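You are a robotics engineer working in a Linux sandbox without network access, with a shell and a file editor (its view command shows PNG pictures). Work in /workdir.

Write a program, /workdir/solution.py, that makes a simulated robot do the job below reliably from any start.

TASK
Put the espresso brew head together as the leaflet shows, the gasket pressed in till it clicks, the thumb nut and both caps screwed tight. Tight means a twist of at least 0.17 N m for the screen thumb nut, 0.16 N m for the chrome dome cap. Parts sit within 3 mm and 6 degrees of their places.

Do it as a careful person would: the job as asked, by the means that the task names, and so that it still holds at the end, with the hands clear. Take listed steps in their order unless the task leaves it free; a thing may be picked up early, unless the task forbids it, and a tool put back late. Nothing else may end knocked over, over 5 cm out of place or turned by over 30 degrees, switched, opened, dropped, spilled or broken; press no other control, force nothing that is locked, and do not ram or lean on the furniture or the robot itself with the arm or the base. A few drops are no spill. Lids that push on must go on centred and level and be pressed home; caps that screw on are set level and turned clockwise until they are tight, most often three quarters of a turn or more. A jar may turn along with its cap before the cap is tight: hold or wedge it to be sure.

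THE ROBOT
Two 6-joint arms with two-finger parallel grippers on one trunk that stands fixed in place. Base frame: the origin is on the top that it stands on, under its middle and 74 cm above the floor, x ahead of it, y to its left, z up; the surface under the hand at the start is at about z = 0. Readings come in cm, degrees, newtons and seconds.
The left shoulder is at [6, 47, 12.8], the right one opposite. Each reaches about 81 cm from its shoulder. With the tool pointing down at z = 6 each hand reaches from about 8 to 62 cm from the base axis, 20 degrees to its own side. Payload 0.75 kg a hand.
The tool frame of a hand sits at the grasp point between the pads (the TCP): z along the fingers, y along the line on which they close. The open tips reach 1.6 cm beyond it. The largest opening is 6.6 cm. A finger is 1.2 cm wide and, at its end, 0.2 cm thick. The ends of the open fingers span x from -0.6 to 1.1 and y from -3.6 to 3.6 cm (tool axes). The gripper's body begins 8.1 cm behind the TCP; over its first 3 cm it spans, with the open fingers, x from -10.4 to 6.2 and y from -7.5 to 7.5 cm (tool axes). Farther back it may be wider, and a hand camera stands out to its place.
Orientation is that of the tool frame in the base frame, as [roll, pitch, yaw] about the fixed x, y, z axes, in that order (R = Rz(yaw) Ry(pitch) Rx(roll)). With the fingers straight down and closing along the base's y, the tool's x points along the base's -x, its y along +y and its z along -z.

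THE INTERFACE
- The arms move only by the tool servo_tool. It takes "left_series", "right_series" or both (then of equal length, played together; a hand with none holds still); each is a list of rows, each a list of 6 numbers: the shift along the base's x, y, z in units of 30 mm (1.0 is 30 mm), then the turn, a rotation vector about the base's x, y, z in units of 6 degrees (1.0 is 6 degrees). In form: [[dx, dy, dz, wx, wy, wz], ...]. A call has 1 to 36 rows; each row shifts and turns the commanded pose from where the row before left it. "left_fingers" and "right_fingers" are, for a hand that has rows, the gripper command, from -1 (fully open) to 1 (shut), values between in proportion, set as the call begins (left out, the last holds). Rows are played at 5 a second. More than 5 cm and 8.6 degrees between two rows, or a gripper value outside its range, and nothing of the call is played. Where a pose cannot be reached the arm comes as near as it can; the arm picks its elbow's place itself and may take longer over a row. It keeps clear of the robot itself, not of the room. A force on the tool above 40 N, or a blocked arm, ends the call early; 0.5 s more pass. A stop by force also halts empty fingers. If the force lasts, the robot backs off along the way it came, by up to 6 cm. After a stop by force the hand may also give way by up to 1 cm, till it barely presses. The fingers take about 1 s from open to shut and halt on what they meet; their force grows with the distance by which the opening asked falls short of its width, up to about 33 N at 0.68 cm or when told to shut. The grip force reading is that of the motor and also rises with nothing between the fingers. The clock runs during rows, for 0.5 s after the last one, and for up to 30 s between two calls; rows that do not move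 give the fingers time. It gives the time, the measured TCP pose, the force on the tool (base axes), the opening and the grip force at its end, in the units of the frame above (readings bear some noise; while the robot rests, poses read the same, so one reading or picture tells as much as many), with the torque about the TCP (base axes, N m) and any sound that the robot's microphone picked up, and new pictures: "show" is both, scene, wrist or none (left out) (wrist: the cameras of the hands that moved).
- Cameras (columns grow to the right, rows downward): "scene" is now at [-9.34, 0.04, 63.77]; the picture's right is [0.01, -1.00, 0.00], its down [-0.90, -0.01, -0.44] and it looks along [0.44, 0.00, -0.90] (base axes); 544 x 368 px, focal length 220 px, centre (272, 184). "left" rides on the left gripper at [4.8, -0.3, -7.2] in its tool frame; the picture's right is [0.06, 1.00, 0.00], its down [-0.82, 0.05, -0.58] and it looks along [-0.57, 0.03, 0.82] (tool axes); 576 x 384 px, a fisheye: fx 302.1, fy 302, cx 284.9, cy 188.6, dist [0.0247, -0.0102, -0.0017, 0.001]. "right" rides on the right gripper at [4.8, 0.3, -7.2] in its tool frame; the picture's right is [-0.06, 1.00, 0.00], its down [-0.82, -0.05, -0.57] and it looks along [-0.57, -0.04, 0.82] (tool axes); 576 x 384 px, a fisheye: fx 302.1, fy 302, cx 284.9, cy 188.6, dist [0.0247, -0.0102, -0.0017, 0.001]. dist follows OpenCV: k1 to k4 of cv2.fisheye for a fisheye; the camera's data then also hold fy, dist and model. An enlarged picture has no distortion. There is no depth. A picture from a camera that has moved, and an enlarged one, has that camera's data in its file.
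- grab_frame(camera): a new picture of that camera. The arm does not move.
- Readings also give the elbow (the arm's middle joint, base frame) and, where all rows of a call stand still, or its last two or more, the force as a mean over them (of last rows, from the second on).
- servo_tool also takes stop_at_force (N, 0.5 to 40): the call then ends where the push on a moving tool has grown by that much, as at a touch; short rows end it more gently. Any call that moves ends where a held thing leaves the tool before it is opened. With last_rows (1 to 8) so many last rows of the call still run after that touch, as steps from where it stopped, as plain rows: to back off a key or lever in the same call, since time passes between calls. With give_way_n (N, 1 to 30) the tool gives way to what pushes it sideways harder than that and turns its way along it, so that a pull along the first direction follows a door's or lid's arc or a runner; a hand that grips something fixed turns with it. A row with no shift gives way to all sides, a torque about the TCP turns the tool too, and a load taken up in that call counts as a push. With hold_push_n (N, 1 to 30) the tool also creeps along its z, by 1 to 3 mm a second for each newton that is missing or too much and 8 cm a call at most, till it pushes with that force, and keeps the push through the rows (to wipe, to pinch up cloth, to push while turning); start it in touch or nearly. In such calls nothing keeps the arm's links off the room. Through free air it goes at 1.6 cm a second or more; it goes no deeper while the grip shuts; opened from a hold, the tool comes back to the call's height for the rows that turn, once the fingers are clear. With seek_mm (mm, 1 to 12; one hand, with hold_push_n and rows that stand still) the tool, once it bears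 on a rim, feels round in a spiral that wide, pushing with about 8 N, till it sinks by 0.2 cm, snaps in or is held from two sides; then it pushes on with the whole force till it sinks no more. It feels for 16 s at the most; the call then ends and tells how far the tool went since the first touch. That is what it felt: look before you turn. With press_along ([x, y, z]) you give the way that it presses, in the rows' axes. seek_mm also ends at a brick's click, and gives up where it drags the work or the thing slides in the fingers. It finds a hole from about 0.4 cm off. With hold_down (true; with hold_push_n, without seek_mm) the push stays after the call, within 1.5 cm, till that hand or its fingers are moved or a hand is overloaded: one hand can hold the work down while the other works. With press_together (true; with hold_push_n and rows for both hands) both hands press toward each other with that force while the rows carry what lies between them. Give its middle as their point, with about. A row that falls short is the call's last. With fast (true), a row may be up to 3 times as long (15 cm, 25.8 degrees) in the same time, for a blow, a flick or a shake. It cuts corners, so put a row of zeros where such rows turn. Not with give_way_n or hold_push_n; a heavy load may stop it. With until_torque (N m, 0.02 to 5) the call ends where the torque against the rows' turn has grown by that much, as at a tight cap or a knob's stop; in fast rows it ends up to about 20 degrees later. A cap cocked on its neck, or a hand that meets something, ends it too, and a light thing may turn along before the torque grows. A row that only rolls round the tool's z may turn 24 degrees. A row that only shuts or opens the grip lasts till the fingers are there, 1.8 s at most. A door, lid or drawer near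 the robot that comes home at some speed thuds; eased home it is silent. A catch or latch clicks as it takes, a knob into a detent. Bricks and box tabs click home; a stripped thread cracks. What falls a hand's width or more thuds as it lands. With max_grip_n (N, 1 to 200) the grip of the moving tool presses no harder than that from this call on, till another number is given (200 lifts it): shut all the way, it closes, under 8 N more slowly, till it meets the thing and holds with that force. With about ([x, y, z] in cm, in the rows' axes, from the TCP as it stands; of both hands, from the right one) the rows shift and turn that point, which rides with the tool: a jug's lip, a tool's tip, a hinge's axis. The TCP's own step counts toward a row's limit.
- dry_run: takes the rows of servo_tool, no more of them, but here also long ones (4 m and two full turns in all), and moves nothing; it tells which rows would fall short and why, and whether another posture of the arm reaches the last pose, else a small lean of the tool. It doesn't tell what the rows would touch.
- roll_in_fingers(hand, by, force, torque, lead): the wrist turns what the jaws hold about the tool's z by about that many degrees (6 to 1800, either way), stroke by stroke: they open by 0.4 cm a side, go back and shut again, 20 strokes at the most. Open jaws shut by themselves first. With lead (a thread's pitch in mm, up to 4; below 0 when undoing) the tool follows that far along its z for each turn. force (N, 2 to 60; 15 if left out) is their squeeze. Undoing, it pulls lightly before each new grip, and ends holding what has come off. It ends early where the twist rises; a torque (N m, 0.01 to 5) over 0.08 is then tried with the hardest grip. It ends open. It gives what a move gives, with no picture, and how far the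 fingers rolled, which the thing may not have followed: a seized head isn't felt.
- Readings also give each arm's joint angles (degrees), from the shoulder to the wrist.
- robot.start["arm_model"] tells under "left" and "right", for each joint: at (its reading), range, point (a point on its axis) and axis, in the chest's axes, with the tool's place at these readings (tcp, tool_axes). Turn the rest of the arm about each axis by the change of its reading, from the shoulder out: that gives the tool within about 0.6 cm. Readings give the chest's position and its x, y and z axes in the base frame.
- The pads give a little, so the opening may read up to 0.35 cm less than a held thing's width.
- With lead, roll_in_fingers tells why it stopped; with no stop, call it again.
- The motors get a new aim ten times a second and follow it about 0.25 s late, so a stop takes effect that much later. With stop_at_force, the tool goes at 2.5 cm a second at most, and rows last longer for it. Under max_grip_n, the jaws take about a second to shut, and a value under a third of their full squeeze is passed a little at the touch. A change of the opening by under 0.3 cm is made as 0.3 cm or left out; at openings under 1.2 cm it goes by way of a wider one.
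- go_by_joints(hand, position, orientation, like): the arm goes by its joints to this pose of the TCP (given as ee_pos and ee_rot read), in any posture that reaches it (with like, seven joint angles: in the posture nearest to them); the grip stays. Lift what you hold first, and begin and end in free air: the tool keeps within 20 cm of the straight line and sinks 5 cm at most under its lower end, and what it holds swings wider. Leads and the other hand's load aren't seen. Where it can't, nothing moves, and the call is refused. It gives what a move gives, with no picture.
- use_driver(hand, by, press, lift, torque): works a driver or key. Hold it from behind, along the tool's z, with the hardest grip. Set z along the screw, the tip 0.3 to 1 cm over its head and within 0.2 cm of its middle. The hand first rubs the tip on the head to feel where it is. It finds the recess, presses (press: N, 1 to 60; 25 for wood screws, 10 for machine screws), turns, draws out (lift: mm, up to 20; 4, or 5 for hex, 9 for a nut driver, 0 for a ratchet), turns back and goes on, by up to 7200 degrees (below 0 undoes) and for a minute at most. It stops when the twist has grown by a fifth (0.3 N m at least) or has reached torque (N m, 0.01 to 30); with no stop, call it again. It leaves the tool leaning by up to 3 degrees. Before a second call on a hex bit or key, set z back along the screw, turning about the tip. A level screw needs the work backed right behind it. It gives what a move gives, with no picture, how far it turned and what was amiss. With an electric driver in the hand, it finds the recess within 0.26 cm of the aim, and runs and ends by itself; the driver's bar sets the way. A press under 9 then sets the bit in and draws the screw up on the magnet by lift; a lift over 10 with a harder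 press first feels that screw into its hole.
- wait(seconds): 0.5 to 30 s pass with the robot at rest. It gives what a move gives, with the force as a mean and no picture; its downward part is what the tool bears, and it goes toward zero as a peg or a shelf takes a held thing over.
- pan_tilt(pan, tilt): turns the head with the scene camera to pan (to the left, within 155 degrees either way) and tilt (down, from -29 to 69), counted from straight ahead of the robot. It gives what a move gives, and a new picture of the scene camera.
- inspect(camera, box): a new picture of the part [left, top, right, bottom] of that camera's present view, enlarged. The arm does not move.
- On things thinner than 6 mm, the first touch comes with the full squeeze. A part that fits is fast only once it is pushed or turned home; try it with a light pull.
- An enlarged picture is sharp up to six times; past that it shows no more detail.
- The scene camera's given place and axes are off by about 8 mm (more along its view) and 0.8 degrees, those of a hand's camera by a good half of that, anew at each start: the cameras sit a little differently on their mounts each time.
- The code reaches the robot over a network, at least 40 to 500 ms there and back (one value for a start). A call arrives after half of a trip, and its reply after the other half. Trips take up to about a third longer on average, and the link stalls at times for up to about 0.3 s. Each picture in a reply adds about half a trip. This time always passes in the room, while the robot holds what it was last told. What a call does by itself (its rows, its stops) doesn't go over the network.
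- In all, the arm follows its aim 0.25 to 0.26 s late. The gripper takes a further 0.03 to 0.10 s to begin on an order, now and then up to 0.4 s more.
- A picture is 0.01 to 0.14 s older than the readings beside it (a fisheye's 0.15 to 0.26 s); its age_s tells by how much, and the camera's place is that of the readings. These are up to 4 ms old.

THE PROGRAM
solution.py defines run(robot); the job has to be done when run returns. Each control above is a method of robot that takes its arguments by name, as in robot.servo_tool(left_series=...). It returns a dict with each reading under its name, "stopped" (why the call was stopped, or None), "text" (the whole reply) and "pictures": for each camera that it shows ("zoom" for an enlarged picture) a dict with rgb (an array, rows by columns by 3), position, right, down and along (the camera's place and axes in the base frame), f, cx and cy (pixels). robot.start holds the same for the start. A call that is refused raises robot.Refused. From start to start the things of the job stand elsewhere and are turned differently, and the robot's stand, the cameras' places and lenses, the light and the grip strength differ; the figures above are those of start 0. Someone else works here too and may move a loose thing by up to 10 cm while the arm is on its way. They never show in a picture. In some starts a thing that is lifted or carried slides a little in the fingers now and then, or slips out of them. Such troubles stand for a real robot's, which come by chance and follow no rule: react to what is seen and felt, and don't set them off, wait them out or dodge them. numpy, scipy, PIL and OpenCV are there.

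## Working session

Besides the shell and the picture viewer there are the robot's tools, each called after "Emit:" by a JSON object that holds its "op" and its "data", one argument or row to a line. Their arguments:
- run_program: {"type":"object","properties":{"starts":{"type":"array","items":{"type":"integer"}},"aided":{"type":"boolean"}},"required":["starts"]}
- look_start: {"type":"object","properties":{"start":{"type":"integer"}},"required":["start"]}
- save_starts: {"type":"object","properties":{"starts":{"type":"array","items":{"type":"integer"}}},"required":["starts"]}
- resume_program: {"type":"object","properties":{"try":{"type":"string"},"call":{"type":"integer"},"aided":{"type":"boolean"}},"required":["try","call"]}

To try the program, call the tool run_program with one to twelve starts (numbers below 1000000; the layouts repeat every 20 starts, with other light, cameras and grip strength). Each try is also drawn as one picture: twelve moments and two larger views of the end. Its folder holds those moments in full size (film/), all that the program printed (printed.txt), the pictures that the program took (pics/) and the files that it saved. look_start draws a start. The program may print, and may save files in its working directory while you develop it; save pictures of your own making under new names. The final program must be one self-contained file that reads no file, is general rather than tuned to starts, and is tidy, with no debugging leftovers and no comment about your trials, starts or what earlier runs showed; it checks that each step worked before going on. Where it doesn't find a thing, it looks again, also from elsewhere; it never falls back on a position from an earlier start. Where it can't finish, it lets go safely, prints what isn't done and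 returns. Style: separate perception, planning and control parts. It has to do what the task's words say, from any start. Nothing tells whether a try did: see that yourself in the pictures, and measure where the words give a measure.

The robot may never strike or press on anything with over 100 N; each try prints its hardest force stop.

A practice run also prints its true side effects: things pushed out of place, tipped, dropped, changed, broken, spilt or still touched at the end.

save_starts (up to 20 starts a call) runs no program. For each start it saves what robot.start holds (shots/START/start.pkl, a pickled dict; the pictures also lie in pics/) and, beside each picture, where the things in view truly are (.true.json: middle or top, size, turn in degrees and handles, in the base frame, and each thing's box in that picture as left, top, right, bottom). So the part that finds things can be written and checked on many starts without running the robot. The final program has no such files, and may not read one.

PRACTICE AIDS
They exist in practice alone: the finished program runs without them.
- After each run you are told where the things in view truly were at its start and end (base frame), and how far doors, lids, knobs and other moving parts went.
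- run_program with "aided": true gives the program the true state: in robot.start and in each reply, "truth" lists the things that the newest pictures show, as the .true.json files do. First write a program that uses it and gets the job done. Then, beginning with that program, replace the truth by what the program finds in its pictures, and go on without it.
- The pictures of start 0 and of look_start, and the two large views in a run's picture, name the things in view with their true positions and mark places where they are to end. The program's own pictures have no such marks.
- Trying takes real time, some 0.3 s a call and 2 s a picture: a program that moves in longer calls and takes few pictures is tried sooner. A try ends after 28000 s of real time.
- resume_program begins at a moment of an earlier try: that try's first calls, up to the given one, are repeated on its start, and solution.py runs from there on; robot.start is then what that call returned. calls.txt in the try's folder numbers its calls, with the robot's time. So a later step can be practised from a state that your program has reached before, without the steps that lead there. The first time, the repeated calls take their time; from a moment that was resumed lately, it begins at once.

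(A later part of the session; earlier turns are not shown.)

```bash
cd /workdir; ls; wc -l src/*.py; cat src/a_geometry.py src/b_things.py
```

```text
__pycache__
build.py
bundle.py
collect.py
dev.py
dev_solution.py
devrun.py
ed.py
exp.py
geo0.py
kin.py
lab.py
mont.py
pics
probe1.py
rep.py
runs
sheet.py
shots
sol.py
solution.py
src
st.py
start0
t1.py
t10.py
t11.py
t2.py
t3.py
t4.py
t5.py
t6.py
t7.py
t8.py
t9.py
tmp
tr.py
u1.py
u10.py
u2.py
u3.py
u4.py
u5.py
u6.py
u7.py
u8.py
u9.py
v1.py
v2.py
v3.py
v4.py
v5.py
vis.py
w1.py
w2.py
w3.py
w4.py
w5.py
w6.py
w7.py
w8.py
x1.py
x2.py
x3.py
y1.py
y2.py
y3.py
y4.py
y5.py
y6.py
y7.py
y8.py
y9.py
   103 src/a_geometry.py
   125 src/b_things.py
   292 src/c_edges.py
   276 src/d_find.py
   198 src/e_astray.py
    94 src/f_arm.py
   429 src/g_plan.py
   241 src/h_control.py
   297 src/i_workshop.py
   356 src/j_job.py
  2411 total
"""Puts the espresso brew head together with two arms and their hand cameras.

Lengths are in cm, angles in degrees, poses are 4 x 4 matrices. The file runs from the general
to the particular: geometry, the things, perception, the arm model, planning, control, the job.
"""
import heapq
from dataclasses import dataclass, replace
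from functools import cache

import cv2
import numpy as np
from numpy.linalg import inv, norm
from scipy.optimize import least_squares, linear_sum_assignment
from scipy.spatial.transform import Rotation

# ======================================================================================
# Geometry
# ======================================================================================

UP = np.array([0.0, 0.0, 1.0])


def unit(v):
    return v / np.maximum(norm(v, axis=-1, keepdims=True), 1e-9)


def turn(vector):
    """The rotation matrix of a rotation vector."""
    return cv2.Rodrigues(np.radians(np.asarray(vector, float)))[0]


def turn_of(matrix):
    """The rotation vector of a rotation matrix."""
    return Rotation.from_matrix(matrix).as_rotvec(degrees=True)


def pose(position=(0, 0, 0), rotation=np.eye(3)):
    result = np.eye(4)
    result[:3, :3], result[:3, 3] = rotation, position
    return result


def pivot(point, vector):
    """The motion that turns about a point by a rotation vector."""
    rotation = turn(vector)
    return pose(point - rotation @ point, rotation)


def carry(frame, points):
    """Points given in a frame, expressed in that frame's parent."""
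    return np.asarray(points, float) @ frame[:3, :3].T + frame[:3, 3]


def step_between(start, end):
    """The shift and the rotation vector that lead from one pose to another."""
    return np.r_[end[:3, 3] - start[:3, 3], turn_of(end[:3, :3] @ start[:3, :3].T)]


def stepped(start, step):
    return pose(start[:3, 3] + step[:3], turn(step[3:]) @ start[:3, :3])


def raised(frame, height):
    return pose(UP * height) @ frame


def flat(v):
    return np.multiply(v, [1, 1, 0])


def heading(v):
    return np.degrees(np.arctan2(v[1], v[0]))


def towards(degrees):
    return np.array([np.cos(np.radians(degrees)), np.sin(np.radians(degrees)), 0.0])


def standing(frame):
    """A pose set level on the table."""
    return pose(flat(frame[:3, 3]), turn(UP * heading(frame[:3, 0])))


def wrap(degrees):
    return (degrees + 180.0) % 360.0 - 180.0


def angle_between(a, b):
    return np.degrees(np.arctan2(norm(np.cross(a, b)), np.dot(a, b)))


def turn_onto(a, b):
    """The smallest rotation vector that takes direction a to direction b."""
    return unit(np.cross(a, b)) * angle_between(a, b)


def fingers_down(yaw, lean=0.0):
    """Tool axes with the camera facing yaw and the fingers leaning that way from straight down."""
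    return turn(UP * yaw) @ turn([0, -lean, 0]) @ np.diag([-1.0, 1.0, -1.0])


def box_corners(xs, ys, zs):
    return np.array([[x, y, z] for x in xs for y in ys for z in zs], float)


# ======================================================================================
# The things
# ======================================================================================


@dataclass(frozen=True)
class Shape:
    """A round thing that stands on z = 0."""
    drums: tuple    # (radius, bottom, top) of the cylinders that make up its outside
    rims: tuple     # (radius, height) of its sharp circles
    foot: tuple = ()        # those at its lower end
    wire: float = 0.0       # the radius of the wire, if it is a coil
    ribbed: bool = False    # along its first cylinder

    @property
    def radius(self):
        return max(radius for radius, _, _ in self.drums)

    @property
    def height(self):
        return max([top for _, _, top in self.drums] + [z for _, z in self.rims])


# The body's frame lies on the table under the middle of its board, x from bowl to flange.
BOARD = np.array([11.95, 6.45, 1.58])   # half length, half width, height of the upper edge
BOWL, MIDDLE_PORT, END_PORT = (np.array([x, 0.0, 0.0]) for x in (-5.5, 2.2, 8.0))
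NECK = ((1.2, 6.5, 7.17),)
NECK_RIMS = ((1.6, 6.38), (1.52, 6.5), (1.2, 7.17), (1.09, 7.3))
BODY = (
    (BOWL, Shape(((3.6, 4.4, 5.59),), ((3.6, 5.59), (3.53, 5.7), (2.93, 5.7), (2.84, 5.59)))),
    (BOWL, Shape(((0.3, 5.6, 8.1),), ())),
    (MIDDLE_PORT, Shape(NECK, NECK_RIMS + ((1.05, 7.3), (0.93, 7.17)))),
    (END_PORT, Shape(NECK, NECK_RIMS + ((0.83, 7.3), (0.73, 7.17)))),
)
BOARD_TOP = 1.8
# The lowest and highest corners of the trunk, the flange and the clamps.
BODY_BOXES = (((-5.5, -1.85, 0), (10.8, 1.85, 5.3)), ((10.5, -3.0, 0), (11.5, 3.0, 6.3)),
              ((4.3, -4.3, 0), (6.3, 4.3, 2.6)))
HEAD_BLOCK = ((-9.1, -3.6, 0), (11.5, 3.6, 9))


def body_posts(fitted):
    """The bowl, the stud, the ports and the parts fitted to them, as (place, radius, top)."""
    return [(BOWL, 3.6, 5.7), (BOWL, 0.3, 8.1), (MIDDLE_PORT, 1.8, 7.3), (END_PORT, 1.8, 7.3),
            *((place, shape.radius, place[2] + shape.height) for place, shape in fitted)]


@dataclass(frozen=True)
class Kind:
    """A kind of part, and how it is gripped."""
    name: str
    colour: str
    shape: Shape
    width: float            # between the fingers
    depth: float            # of the fingertips under its top
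    force: float            # N
    axis: tuple = (0.25, 0.0)   # where its axis passes the fingertips, in the tool's x and y
    reversible: bool = False    # the same either way up
    droop: float = 0.0          # the slope of its axis when it lies


DIFFUSER = Kind("brass diffuser", "brass", Shape(
    drums=((2.0, 0.12, 1.46),),
    rims=((2.0, 1.46), (1.9, 1.6), (0.435, 1.6), (0.355, 1.42)),
    foot=((2.0, 0.12), (1.9, 0.0), (0.435, 0.0))), 4.0, 0.9, 25)
SCREEN = Kind("shower screen", "steel", Shape(
    drums=((2.2, 0.05, 1.12),),
    rims=((2.2, 1.12), (2.165, 1.2), (0.375, 1.22)),
    foot=((2.2, 0.05), (2.05, 0.0))), 4.4, 0.7, 25)
GASKET = Kind("group gasket", "red", Shape(
    drums=((2.8, 0.12, 1.36),),
    rims=((2.8, 1.36), (2.7, 1.5), (2.365, 1.48), (2.265, 1.37)),
    foot=((2.8, 0.12), (2.7, 0.0), (2.365, 0.02))), 0.55, 0.6, 12, (0.25, -2.53), reversible=True)
NUT = Kind("thumb nut", "brass", Shape(
    drums=((0.66, 0.05, 0.45), (1.19, 0.45, 1.32)),
    rims=((1.2, 1.32), (1.125, 1.4), (0.407, 1.4), (0.333, 1.32)),
    foot=((1.19, 0.47), (0.66, 0.04), (0.39, 0.0))), 2.4, 0.9, 25, (0.05, 0.0))
PIN = Kind("valve pin", "brass", Shape(
    drums=((0.9, 0.35, 1.6), (0.6, 1.6, 3.84)),
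    rims=((0.9, 1.6), (0.6, 3.84), (0.45, 4.0)),
    foot=((0.9, 0.35), (0.65, 0.0))), 1.2, 1.2, 25, droop=0.14)
SPRING = Kind("valve spring", "steel", Shape(
    drums=((0.83, 0.17, 2.23),), rims=tuple((0.85, 0.4 * k) for k in range(7)), wire=0.07),
    1.75, 1.0, 15, reversible=True)
FILTER = Kind("jet filter", "blue", Shape(
    drums=((0.7, 0.1, 3.89),),
    rims=((0.7, 2.75), (0.7, 3.89), (0.6, 4.0)),
    foot=((0.7, 0.1), (0.6, 0.0))), 1.4, 1.1, 15)
CAP = Kind("dome cap", "steel", Shape(
    drums=((1.59, 0.1, 2.61), (1.4, 2.61, 3.1)),
    rims=((1.6, 2.61), (1.55, 2.73), (1.4, 3.1)),
    foot=((1.59, 0.1), (1.5, 0.0), (1.25, 0.0)), ribbed=True), 3.2, 1.8, 25, (0.05, 0.0))
KINDS = (DIFFUSER, SCREEN, GASKET, NUT, PIN, SPRING, FILTER, CAP)


@dataclass(frozen=True, eq=False)
class Step:
    """A step of the leaflet. The heights are those of the part's foot."""
    text: str
    kind: Kind
    site: np.ndarray
    entry: float        # where it first has to fit
    let_go: float       # down to where the fingers take it
    seat: float         # where it ends
    close_fit: bool = False
    pressed: bool = False
    pitch: float = 0.0  # of its thread

    def foot(self, height):
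        return self.site + UP * height


STEPS = (
    Step("diffuser on the stud", DIFFUSER, BOWL, 8.1, 5.3, 5.2, close_fit=True),
    Step("screen on the stud", SCREEN, BOWL, 6.9, 5.9, 5.8, close_fit=True),
    Step("gasket round the screen", GASKET, BOWL, 7.0, 6.45, 5.2, pressed=True),
    Step("thumb nut on the stud", NUT, BOWL, 8.1, 7.6, 7.0, pitch=0.1),
    Step("pin into the middle port", PIN, MIDDLE_PORT, 7.3, 5.1, 5.0),
    Step("spring over the pin", SPRING, MIDDLE_PORT, 9.0, 6.8, 6.6),
    Step("filter into the end port", FILTER, END_PORT, 7.3, 5.1, 5.0),
    Step("cap on the middle port", CAP, MIDDLE_PORT, 9.0, 7.1, 6.6, pitch=0.15),
    Step("cap on the end port", CAP, END_PORT, 9.0, 7.1, 6.6, pitch=0.15),
)
```

```bash
cd /workdir; cat src/i_workshop.py
```

```text
# ======================================================================================
# The workshop: what is known of it, and the trips and looks that keep that up to date
# ======================================================================================

# Places and facings of the left hand, mirrored for the right one.
SURVEY = (((30, 38, 34), -90), ((20, 20, 33), -150), ((32, 17, 31), -90), ((40, 24, 32), -30))
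PARK = (26, 46, 28)
# Where a camera looks at the body from: back toward its shoulder, aside, height, and its roll.
BODY_VIEWS = ((5, 0, 33, 0), (14, 12, 30, 35), (14, -12, 34, -35), (21, 0, 38, 0))
# Where on the brew head the middle of a fallen part may come to lie.
PERCHES = ((-5.5, 0, 7), (-1.0, 0, 6.8), (2.2, 0, 8), (5.1, 0, 6.8), (8.0, 0, 8))
PLAUSIBLE, CONVINCING = 1.1, 1.3    # scores of a part that was found any way up


def for_side(side, position, yaw=0.0):
    """A fingers-down pose that is given for the left hand."""
    sign = np.sign(SHOULDERS[side][1])
    return pose(np.multiply(position, [1, sign, 1]), fingers_down(yaw * sign))


class Workshop:
    def __init__(self, robot):
        self.link = Link(robot)
        self.hands = [Hand(self.link, side) for side in SHOULDERS]
        self.models = [hand.model for hand in self.hands]
        self.at_work = None     # the hand that is out of its parking place
        self.table = Table()
        self.body = None
        self.sightings = []
        self.loose = [step.kind for step in STEPS]
        self.fitted = []        # (place on the body, shape)
        self.astray = {}        # kind: the pose in which such a part was last known
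        self.missed = []        # the places where a part was sought in vain

    def hand_of(self, model):
        return self.hands[self.models.index(model)]

    def room(self, apart_from=None):
        return Room(self.table, self.body, self.fitted, apart_from)

    def places(self, kind):
        """Where the loose parts of a kind are thought to stand."""
        return [place for each, place in zip(self.loose, self.table.assign(self.loose))
                if each is kind and place is not None]

    def way_to(self, hand, goal, beyond=()):
        """Poses up to the travelling height, round to above a goal and down to it; or None.

        The arm has to be free to go on from there through the poses beyond.
        """
        if self.at_work is not hand:
            self.park()
        here = hand.model.true_pose(hand.command)
        up, over = (leaned_into_reach(hand.model, raised(tool, max(0, TRAVEL_HEIGHT - tool[2, 3])))
                    for tool in (here, goal))
        for route in routes(hand.model, self.room(), up, over):
            if hand.would_clear([up, *route, goal, *beyond]):
                return [up, *route, goal]
        return None

    def can_work_at(self, hand, tool):
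        """Whether a hand gets to a pose, with some room to move there."""
        around = [pose(0.6 * towards(yaw) - 0.3 * UP) @ tool for yaw in (0, 90, 180, 270)]
        return self.way_to(hand, tool, around) is not None

    def travel(self, hand, goal):
        shift = step_between(hand.tool, goal)
        near = self.at_work is hand and norm(shift[:2]) < 1.0 and norm(shift[3:]) < 20
        way = [goal] if near else self.way_to(hand, goal)
        if way is None:
            raise Setback("the robot is in its own way")
        self.at_work = hand
        hand.follow(way, rest=2)
        if norm(hand.miss(goal)[:3]) > 3:
            raise Setback("the arm did not get there")

    def park(self):
        if self.at_work is not None:
            self.travel(self.at_work, for_side(self.at_work.side, PARK))
        self.at_work = None

    def survey(self):
        """Looks over the table with both hands, calibrates the arms and finds the things."""
        for hand in self.hands:
            x, y, _ = hand.tool[:3, 3]
            hand.follow([pose((min(x, 33), y, 31), fingers_down(0))], rest=0)
            self.at_work = hand
            self.park()
        looks = []
        for hand in self.hands:
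            own = []
            for position, yaw in SURVEY:
                self.travel(hand, for_side(hand.side, position, yaw))
                own.append((hand.look(masked=False), hand.reading))
            tips = [find_tips(view, hand.model.given_mount, hand.gap) for view, _ in own]
            tips = [point for point in tips if point is not None]
            if not tips:
                raise Trouble("the fingers could not be seen")
            hand.model.tips_seen = np.median(tips, axis=0)
            own = [(hand.without_fingers(view), reading) for view, reading in own]
            self.calibrate(hand, own)
            looks += [(hand.model, *look) for look in own]
        for model, view, reading in looks:
            self.table.add_look(view, model.camera(reading), self.body)

    def view_body(self, hand, body, behind, aside, height, roll):
        """Goes to one of the viewpoints round the body. Gives the point that it looks at."""
        middle = carry(body, UP * 2.5)
        back = unit(flat(SHOULDERS[hand.side] - middle))
        for extra in range(0, 30, 2):
            eye = flat(middle) + (behind + extra) * back + aside * np.cross(UP, back) + height * UP
            eye[0] = max(eye[0], 16)
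            goal = viewpoint(hand.model, eye, middle, roll)
            if overreach(hand.model, goal) < -1:
                break
        self.travel(hand, goal)
        return middle

    def calibrate(self, hand, looks):
        """Views the body from several sides, which shows the arm's errors."""
        rough = self.body
        if rough is None:
            _, rough = max((spot_board(view, hand.model.camera(reading)) for view, reading in looks),
                           key=lambda found: found[0])
        missed = []
        for viewing in BODY_VIEWS:
            middle = self.view_body(hand, rough if self.body is None else self.body, *viewing)
            view = hand.look(middle, 16 if self.seen_by(hand) else 19)
            if not self.sight_body(hand, view, hand.reading):
                missed.append((view, hand.reading))
        if not self.seen_by(hand):
            raise Trouble("the brew head could not be found")
        for view, reading in missed + looks:
            self.sight_body(hand, view, reading)

    def seen_by(self, hand):
        return any(sighting.model is hand.model for sighting in self.sightings)

    def sight_body(self, hand, view, reading):
        camera = hand.model.camera(reading)
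        fit = None
        if self.seen_by(hand):
            guess = inv(camera) @ self.body
            ends = carry(guess, box_corners((-8, 8), (0,), (6,)))
            if guess[2, 3] < 5 or not view.shows(view.pixels(ends)).all():
                return False
            fit = refind_body(view, guess)
        fit = fit or find_body(view, camera)
        if fit is None:
            return False
        self.sightings.append(Sighting(hand.model, reading, fit))
        self.body = calibrate(self.models, self.sightings,
                              camera @ fit.frame if self.body is None else self.body)
        return True

    def look_at_table(self, hand):
        self.table.add_look(hand.look(), hand.camera, self.body)

    def tour(self, near, whole_table):
        """Takes hands to look round a place, or over the whole table. Yields each as it gets there."""
        hands = sorted(self.hands, key=lambda hand: norm(SHOULDERS[hand.side] - near))
        lookouts = [(hands[0], tool) for tool in lookouts_round(hands[0].model, self.room(), near)]
        if whole_table:
            lookouts = [(hand, for_side(hand.side, *place)) for hand in hands for place in SURVEY]
        for hand, tool in lookouts:
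            if self.way_to(hand, tool) is not None:
                self.travel(hand, tool)
                hand.set_gap(OPEN)
                yield hand

    def search(self, kind, near):
        """Looks for a standing part of this kind. If there is none, it has gone astray."""
        for whole_table in (False, True):
            for hand in self.tour(near, whole_table):
                self.look_at_table(hand)
                if self.places(kind):
                    return
        raise Lost(kind, pose(near))

    def miss(self, kind, place):
        """The setback of not finding a part at its place; the second time it has gone astray."""
        again = any(norm(flat(place - other)) < 2.5 for other in self.missed)
        self.table.forget(place, [kind])
        self.missed.append(place)
        return Lost(kind, pose(place)) if again else Setback(f"the {kind.name} is not where it was seen")

    def suspects(self, kind, near, whole_table):
        """Looks for a part that has gone astray. Gives the likeliest places of its middle."""
        others = list(self.loose)
        others.remove(kind)
        known = [place for place in self.table.assign(others) if place is not None]
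        seen = []
        for hand in self.tour(near, whole_table):
            view, camera = hand.look(), hand.camera
            hide_brew_head(view, inv(camera) @ self.body, self.fitted)
            seen += suspects_in(view, camera, kind, self.body)
        rated = []
        for point, likeness in gather(seen):
            newness = 0.7 if floor_under(point, self.body) else 0.1 + self.table.bareness(point)
            taken = any(norm(flat(point - place)) < 2.0 for place in known)
            rated.append((likeness * newness * np.exp(-norm(flat(point - near)) / 25) * (0.1 if taken else 1), point))
        return [point for rating, point in sorted(rated, key=lambda each: -each[0]) if rating > 0.04][:3]

    def examine(self, kind, point):
        """The score and the pose of a part near a point, from close looks."""
        looks, room = [], self.room()
        for hand in sorted(self.hands, key=lambda hand: abs(norm(flat(point - SHOULDERS[hand.side])) - 36)):
            for tool in close_lookouts(hand.model, room, point):
                if len(looks) < 3 and self.can_work_at(hand, tool):
                    self.travel(hand, tool)
                    hand.set_gap(OPEN)
                    looks.append((hand.look(point, 4.8), hand.camera))
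            if len(looks) > 1:
                break
        return find_any_way_up(looks, kind, point, self.astray[kind][:3, 2]) if looks else (0.0, None)

    def track_down(self, kind):
        """The pose of a part that has gone astray: near by, on the brew head or anywhere else."""
        near = middle_of(kind.shape, self.astray[kind])
        on_head = [carry(self.body, site) for site in PERCHES]
        on_head = sorted((point for point in on_head if norm(flat(point - near)) < 12),
                         key=lambda point: norm(point - near))
        examined, best = [], (PLAUSIBLE, None)
        for points in (lambda: self.suspects(kind, near, False), lambda: on_head,
                       lambda: self.suspects(kind, near, True)):
            for point in points():
                failures = sum(norm(flat(point - place)) < 2.0 for place in self.missed)
                if failures < 4 and all(norm(point - other) > 1.5 for other in examined):
                    examined.append(point)
                    best = max(best, self.examine(kind, point), key=lambda found: found[0])
                    if best[0] > CONVINCING:
                        return come_to_rest(kind, best[1], self.body)
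        if best[1] is None:
            raise Trouble(f"the {kind.name} could not be found")
        return come_to_rest(kind, best[1], self.body)

    def see_part(self, hand, kind, place, reach):
        """Where a part near this place on the table stands, from a close look."""
        shape = kind.shape
        view = hand.look(place + UP * shape.height / 2, shape.radius + shape.height / 4 + reach + 0.4)
        spread = [1, 1, 0.02 if shape.wire else 0.1, 0.4, 0.4, 0.01]
        fit = fit_part(view, inv(hand.camera) @ pose(flat(place)), shape, reach, spread)
        if fit.matches[0] < 0.4:
            raise self.miss(kind, place)
        return (hand.camera @ fit.frame)[:3, 3]

    def see_stray(self, hand, kind, frame, reach):
        """The pose of a part that lies about as given, from a close look."""
        shape = kind.shape
        view = hand.look(middle_of(shape, frame), np.hypot(shape.radius, shape.height / 2) + reach + 0.5)
        finder = Finder([(view, hand.camera)], shape, frame, reach, [0.0])
        _, rough = finder.rough([frame[:3, 2]])[0]
        return finder.fine(rough, [0.3, 0.3, 0.3, 1, 1, 0.01])[1]

    def see_load(self, hand, fresh=False):
        """Finds out how a part sits in the fingers: fresh from the table, or after it may have slid."""
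        kind, held = hand.load.kind, hand.load.pose
        shape = kind.shape
        view = hand.look(carry(hand.tool @ held, UP * shape.height / 2), shape.radius + shape.height / 3 + 0.8)
        mount = hand.model.mount()
        fit = fit_load(view, mount, kind, held, fresh)
        if fit.matches[0] > 0.3:
            hand.load.pose = mount @ fit.frame

    def see_body(self, hand):
        """The body's pose as this hand's camera sees it from here, or None."""
        view, camera = hand.look(), hand.camera
        if hand.load is not None:
            hand.without_load(view)
        fit = refind_body(view, inv(camera) @ self.body, self.fitted, (1, 1, 0.3, 0.7, 0.7, 2))
        if fit is None:
            return None
        self.body = standing(camera @ fit.frame)
        return camera @ fit.frame

    def search_body(self, hand):
        for viewing in BODY_VIEWS:
            view = hand.look(self.view_body(hand, self.body, *viewing), 22)
            if hand.load is not None:
                hand.without_load(view)
            fit = (refind_body(view, inv(hand.camera) @ self.body, self.fitted)
                   or find_body(view, hand.camera, self.fitted))
            if fit is not None:
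                self.body = standing(hand.camera @ fit.frame)
                return
        raise Trouble("the brew head could not be found again")

    def see_on_body(self, hand, kind, body, foot):
        """The pose of a part that should stand at foot on the body; None if it is not about there."""
        shape = kind.shape
        guess = body @ pose(foot)
        view = hand.look(carry(guess, UP * shape.height * 0.7), shape.radius + shape.height / 4 + 1.0)
        others = [(place - foot, other) for place, other in (*BODY, *self.fitted)]
        fit = fit_part(view, inv(hand.camera) @ guess, shape, 0.5, [0.15, 0.15, 0.3, 1, 1, 0.01], others)
        return hand.camera @ fit.frame if fit.matches[0] > 0.35 else None
```

```bash
cd /workdir; cat src/j_job.py
```

```text
# ======================================================================================
# The job
# ======================================================================================

HARDEST_GRIP = 200
# Torques in N m beyond the wrist's friction: the aim, what is accepted, and where a stroke ends.
AIM, TIGHT, SNUG = 0.25, 0.21, 0.12
HARDEST_PRESS = 36  # N


class Assembler:
    def __init__(self, shop):
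        self.shop = shop
        self.tried = []     # the tool's poses in the grips so far

    def do(self, step):
        """Carries out one step of the leaflet and checks it."""
        for _ in range(14):
            try:
                self.empty_hands()
                hand = self.fetch(step)
                body = self.insert(hand, step)
                break
            except Setback as setback:
                self.note(setback)
        else:
            raise Trouble("too many attempts failed")
        self.shop.loose.remove(step.kind)
        if step.pitch:
            hand, body = self.screw(hand, step, body)
        hand.let_go()
        if step.pressed:
            body = self.press(hand, step)
        self.check_seat(hand, step, body)
        self.shop.fitted.append((step.foot(step.seat), step.kind.shape))

    def note(self, setback):
        print(f"Setback: {setback}.")
        if isinstance(setback, Lost):
            self.shop.astray[setback.kind] = setback.frame

    def fetch(self, step):
        """Gets the step's part into a hand that can fit it, by way of the table if need be."""
        shop = self.shop
        if step.kind in shop.astray:
            self.retrieve(step.kind)
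        for _ in range(3):
            if not shop.places(step.kind):
                shop.search(step.kind, (shop.at_work or shop.hands[0]).tool[:3, 3])
            grips = best_first(plan_step(shop.models, shop.room(place), step, place)
                               for place in shop.places(step.kind))
            grip = next(filter(self.is_promising, grips), None)
            if grip is None:
                raise shop.miss(step.kind, shop.places(step.kind)[0])
            hand = shop.hand_of(grip.model)
            self.take(hand, grip)
            if grip.fitter is None:
                return hand
            self.hand_over(hand, grip.fitter, step)
        raise Setback("no hand could take it as needed")

    def is_promising(self, grip):
        """Whether the robot lets an arm take this grip, and it has not failed twice."""
        steps = [step_between(tool, grip.tool()) for tool in self.tried]
        return (sum(norm(step[:3]) < 1.5 and norm(step[3:]) < 10 for step in steps) < 2
                and self.shop.can_work_at(self.shop.hand_of(grip.model), grip.tool()))

    def take(self, hand, grip):
        shop, kind = self.shop, grip.kind
        self.tried.append(grip.tool())
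        shop.travel(hand, leaned_into_reach(hand.model, raised(grip.tool(), 6.5 - kind.shape.height + kind.depth)))
        hand.set_gap(opening_for(kind))
        shop.look_at_table(hand)
        place = min(shop.places(kind), key=lambda each: norm(each - grip.place), default=None)
        if place is None or norm(place - grip.place) > 2.0:
            raise Setback(f"the {kind.name} is not where it was seen")
        place = shop.see_part(hand, kind, place, 1.0)
        hand.approach(raised(grip.tool(place), kind.depth + 0.6), 0.2, 0.4)
        place = shop.see_part(hand, kind, place, 0.4)
        hand.settle(grip.tool(place), 0.1, 0.12)
        hand.set_gap(0, kind.force)
        if not hand.holds(kind):
            hand.set_gap(opening_for(kind))
            hand.rise(4)
            raise shop.miss(kind, place)
        shop.table.clear(place, kind.shape.radius)
        hand.load = Load(kind, inv(hand.tool) @ pose(place, turn(UP * grip.yaw)), hand.gap)
        shop.see_load(hand, fresh=True)

    def find_room(self, model, kind, rest, suits, others=()):
        """A free place and facing to put a part down at; suits judges the pose of its rest there."""
        shop, room = self.shop, self.shop.room()
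        hand = shop.hand_of(model)
        for place in free_places(room, {model, *others}, flat(hand.tool[:3, 3]))[:40:2]:
            for _, yaw in plan_on_table(model, room, kind, place, rest):
                if suits(pose(place, turn(UP * yaw))) and shop.can_work_at(hand, holding(rest, place, yaw)):
                    return place, yaw
        return None

    def put_down(self, hand, room):
        """Puts the load down at a place and facing that find_room gave."""
        shop, load = self.shop, hand.load
        if room is None:
            raise Trouble(f"there is no free place for the {load.kind.name}")
        place, yaw = room
        shop.travel(hand, leaned_into_reach(hand.model, holding(load.rest, place + UP * 3, yaw)))
        shop.see_load(hand)
        hand.approach(holding(load.rest, place + UP * 0.8, yaw), 0.3, 0.3)
        if hand.lower(holding(load.rest, place - UP * 0.6, yaw), 3.0) > 1.2:
            shop.table.bare &= norm(Room.CELLS - place, axis=-1) > 2
            raise Setback(f"the {load.kind.name} did not get down to the table")
        if load.kind in shop.astray:
            shop.astray[load.kind] = hand.tool @ load.pose
        else:
            shop.table.add_part(load.kind, (hand.tool @ load.pose)[:3, 3])
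        hand.let_go()

    def hand_over(self, hand, fitter, step):
        """Stands the load where another grip, by the fitter's arm, can take it for the step."""
        kind, room = hand.load.kind, self.shop.room()
        leans = fitting_leans(fitter, room, step)
        takes = cache(lambda *place: any(plan_grips(fitter, room, kind, np.array(place), leans)))
        self.put_down(hand, self.find_room(hand.model, kind, hand.load.rest,
                                           lambda rest: takes(*rest[:3, 3]), [fitter]))

    def empty_hands(self):
        for hand in self.shop.hands * 3:
            if hand.load is not None:
                try:
                    self.put_down(hand, self.find_room(hand.model, hand.load.kind, hand.load.rest, lambda _: True))
                except Setback as setback:
                    self.note(setback)

    def retrieve(self, kind):
        """Finds a part that has gone astray and stands it upright on the table."""
        shop = self.shop
        for _ in range(6):
            frame = shop.track_down(kind)
            if kind.reversible and posture_of(frame) == UPSIDE_DOWN:
                frame = turned_over(kind.shape, frame)
            place, room = frame[:3, 3], shop.room(middle_of(kind.shape, frame))
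            shop.table.forget(middle_of(kind.shape, frame))
            if (angle_between(frame[:3, 2], UP) < 1 and abs(place[2]) < 0.1
                    and any(any(plan_grips(model, room, kind, place, dict.fromkeys(LEANS, 0))) for model in shop.models)):
                shop.table.add_part(kind, place)
                del shop.astray[kind]
                return
            for rescue in filter(self.is_promising, plan_rescues(shop.models, room, kind, frame)[:40]):
                found = self.room_after(rescue)
                if found is not None:
                    break
            else:
                raise Trouble(f"the {kind.name} lies where no hand can take it")
            hand = shop.hand_of(rescue.model)
            self.grab(hand, rescue)
            self.put_down(hand, found)
        raise Trouble(f"the {kind.name} could not be stood upright")

    def room_after(self, rescue):
        """Where to put a rescued part down so that it is upright, or the next grip gets it nearer."""
        shop, room = self.shop, self.shop.room()
        rest = resting(rescue.kind.shape, rescue.held, rescue.posture)

        def gets_on(frame):
            plans = plan_rescues(shop.models, room, rescue.kind, frame @ inv(rest) @ rescue.held)
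            return sum(plan.posture < rescue.posture for plan in plans) > 1

        return self.find_room(rescue.model, rescue.kind, rest, lambda frame: rescue.posture == UPRIGHT or gets_on(frame))

    def grab(self, hand, rescue):
        """Takes a part that has gone astray."""
        shop, kind, frame = self.shop, rescue.kind, rescue.frame
        self.tried.append(rescue.tool())
        shop.travel(hand, raised(rescue.tool(back=2), 3))
        hand.set_gap(rescue.width + 1.4)
        frame = shop.see_stray(hand, kind, frame, 1.0)
        hand.approach(rescue.tool(frame, back=2), 0.2, 0.3)
        frame = shop.see_stray(hand, kind, frame, 0.4)
        try:
            hand.settle(rescue.tool(frame), 0.1, 0.12)
            hand.set_gap(0, kind.force)
            if abs(hand.gap - rescue.width) > 0.45:
                raise Setback(f"the fingers did not find the {kind.name}")
        except Setback:
            shop.missed.append(middle_of(kind.shape, frame))
            hand.let_go()
            raise
        hand.load = Load(kind, inv(hand.tool) @ frame, hand.gap, rescue.posture)

    def hover(self, hand, step):
        """Brings the load over its place. Gives the body as seen from there, and the facing."""
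        shop, blind = self.shop, []
        for _ in range(6):
            yaws = [yaw for _, yaw in plan_on_body(hand.model, shop.room(), step, hand.load.pose)
                    if all(abs(wrap(yaw - other)) > 35 for other in blind)]
            if not yaws:
                break
            foot = carry(shop.body, step.foot(max(step.entry + 2.3, 10.6)))
            shop.travel(hand, leaned_into_reach(hand.model, holding(hand.load.pose, foot, yaws[0])))
            shop.see_load(hand)
            body = shop.see_body(hand)
            if body is None:
                blind.append(yaws[0])
                if len(blind) == 2:
                    shop.search_body(hand)
            elif norm(flat(carry(body, step.site) - foot)) < 1.5:
                return body, yaws[0]
        raise Setback("the hand found no good place over the brew head")

    def insert(self, hand, step):
        """Lowers the load into its place. Gives the body's pose."""
        deep_enough = step.let_go + 0.25 if step.pitch else max(step.let_go + 0.25, step.entry - 0.8)
        end = step.let_go - 0.4 if step.pitch else step.let_go
        for ahead, aside in ((0, 0), (0, 0), (0.13, 0), (-0.13, 0), (0, 0.13), (0, -0.13)):
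            body, yaw = self.hover(hand, step)
            shift = turn(UP * yaw) @ [ahead, aside, 0]
            start, goal = (holding(hand.load.pose, carry(body, step.foot(z)) + shift, yaw, body[:3, 2])
                           for z in (step.entry + 0.6, end))
            hand.approach(start, 0.07, 0.25)
            hand.lower(goal)
            if step.close_fit and end - hand.miss(goal)[2] > deep_enough:
                hand.seek()
            if end - hand.miss(goal)[2] < deep_enough:
                return body
            hand.rise(2)
            if step.close_fit:
                break
        raise Setback("it would not go in")

    def check_seat(self, hand, step, body):
        seen = self.shop.see_body(hand)
        body = body if seen is None else seen
        part = self.shop.see_on_body(hand, step.kind, body, step.foot(step.seat))
        if part is None or norm(carry(inv(body), part[:3, 3]) - step.foot(step.seat)) > 0.35:
            print("DOUBT: it does not sit in its place")

    def press(self, hand, step):
        """Presses a ring home with both fingertips, till it clicks."""
        shop, sounds = self.shop, self.shop.link.sounds
        heard = len(sounds)
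        top = step.foot(step.seat + step.kind.shape.height)
        for twist in (0, 60, -60, 30):
            tool = plan_press(hand.model, shop.room(), carry(shop.body, top), twist)
            if tool is None:
                continue
            shop.travel(hand, leaned_into_reach(hand.model, raised(tool, 4)))
            hand.set_gap(2 * abs(step.kind.axis[1]) - 0.16)
            body = shop.see_body(hand)
            if body is None:
                continue
            goal = pose(carry(body, top) - carry(tool, TIPS)) @ tool
            hand.approach(raised(goal, 0.9), 0.07, 0.25)
            if hand.lower(raised(goal, -0.5)) < 0.5 + 0.25:
                for _ in range(25):
                    if len(sounds) > heard or hand.push > HARDEST_PRESS or hand.step_down(goal, 0.3)["stopped"]:
                        break
            hand.follow([raised(goal, 3)], pace=1.0)
            if len(sounds) > heard:
                return body
        raise Trouble("it did not click")

    def screw(self, hand, step, body):
        """Screws down a part that stands gripped on its thread, stroke by stroke, till it is tight."""
        held, hand.load = hand.load.pose, None
        hand.set_gap(0, HARDEST_GRIP)
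        needed = 360 * (step.let_go - step.seat) / step.pitch
        turned, running, snug, slips, slipped = 0.0, [0.04], False, 0, False
        while turned < 1.5 * needed + 360 and slips < 8:
            angle = free_turn(hand.model, self.shop.room(), hand.tool, held)
            if angle < 30 or slipped:
                body = pose(flat((hand.tool @ held)[:3, 3] - carry(body, step.site))) @ body
                height = max(step.let_go - step.pitch * turned / 360, step.seat)
                hand, body, held = self.regrip(hand, step, body, height, 12 * (slips % 3))
                turned, slipped = turned + 5, False
            elif not snug:
                options = {} if turned else {"hold_push_n": 3}
                turned_now, snug = hand.stroke(held, angle, SNUG, **options)
                turned += max(turned_now, 20)
                if not snug:
                    running.append(hand.twist)
            else:
                friction = max(np.median(running), 0.02)
                torque = hand.tighten(held, angle, AIM + friction) - friction
                if torque > TIGHT:
                    return hand, body
                snug = slipped = torque > 0.08
                slips += slipped
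        raise Trouble("it does not get tight")

    def regrip(self, hand, step, body, height, shift):
        """Grips a threaded part anew on its axis, with the handier arm, ready for a long stroke."""
        shop, kind = self.shop, step.kind
        hand.let_go(kind.depth + 1.0)
        for attempt in range(4):
            foot = carry(body, step.foot(height))
            plans = {each: plan_stroke(each.model, shop.room(), kind, foot) for each in shop.hands}
            best = min(plans, key=lambda each: plans[each][0] + 1.5 * (each is not hand))
            _, held, yaw = plans[best]
            if held is None:
                raise Trouble("there is no room to turn it")
            yaw -= shift + 25 * attempt
            if best is hand and not attempt:
                above = holding(held, foot + UP * (kind.depth + 1.0), yaw)
                hand.follow(sweep(hand.side, hand.tool, leaned_into_reach(hand.model, above)), rest=2)
            else:
                hand = best
                shop.travel(hand, leaned_into_reach(hand.model, holding(held, foot + UP * 4.5, yaw)))
                hand.set_gap(opening_for(kind))
                body = shop.see_body(hand)
                if body is None:
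                    shop.search_body(hand)
                    body = shop.body
                    continue
                hand.approach(holding(held, carry(body, step.foot(height + kind.depth + 1.0)), yaw), 0.3, 0.4)
            part = shop.see_on_body(hand, kind, body, step.foot(height))
            if part is not None:
                hand.approach(holding(held, part[:3, 3], yaw, body[:3, 2]), 0.1, 0.2)
                hand.set_gap(0, HARDEST_GRIP)
                if hand.holds(kind):
                    return hand, body, held
                hand.set_gap(opening_for(kind))
                hand.rise(3)
        raise Trouble("it is no longer on its thread")

    def finish(self):
        """Sets down what is held and takes the hands away."""
        shop = self.shop
        for action in (self.empty_hands, self.open_hand, shop.park, shop.park):
            try:
                action()
            except (Trouble, Setback, shop.link.robot.Refused) as trouble:
                print(f"While clearing up: {trouble}.")

    def open_hand(self):
        hand = self.shop.at_work
        if hand is not None and hand.load is None:
            hand.let_go()


def run(robot):
    shop = Workshop(robot)
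    assembler = Assembler(shop)
    done = 0
    try:
        shop.survey()
        for step in STEPS:
            assembler.do(step)
            done += 1
    except (Trouble, Setback, robot.Refused) as trouble:
        print(f"Stopped at '{STEPS[done].text}': {trouble}.")
        print("Not done:", "; ".join(step.text for step in STEPS[done:]))
    else:
        print("The brew head is put together.")
    assembler.finish()
```

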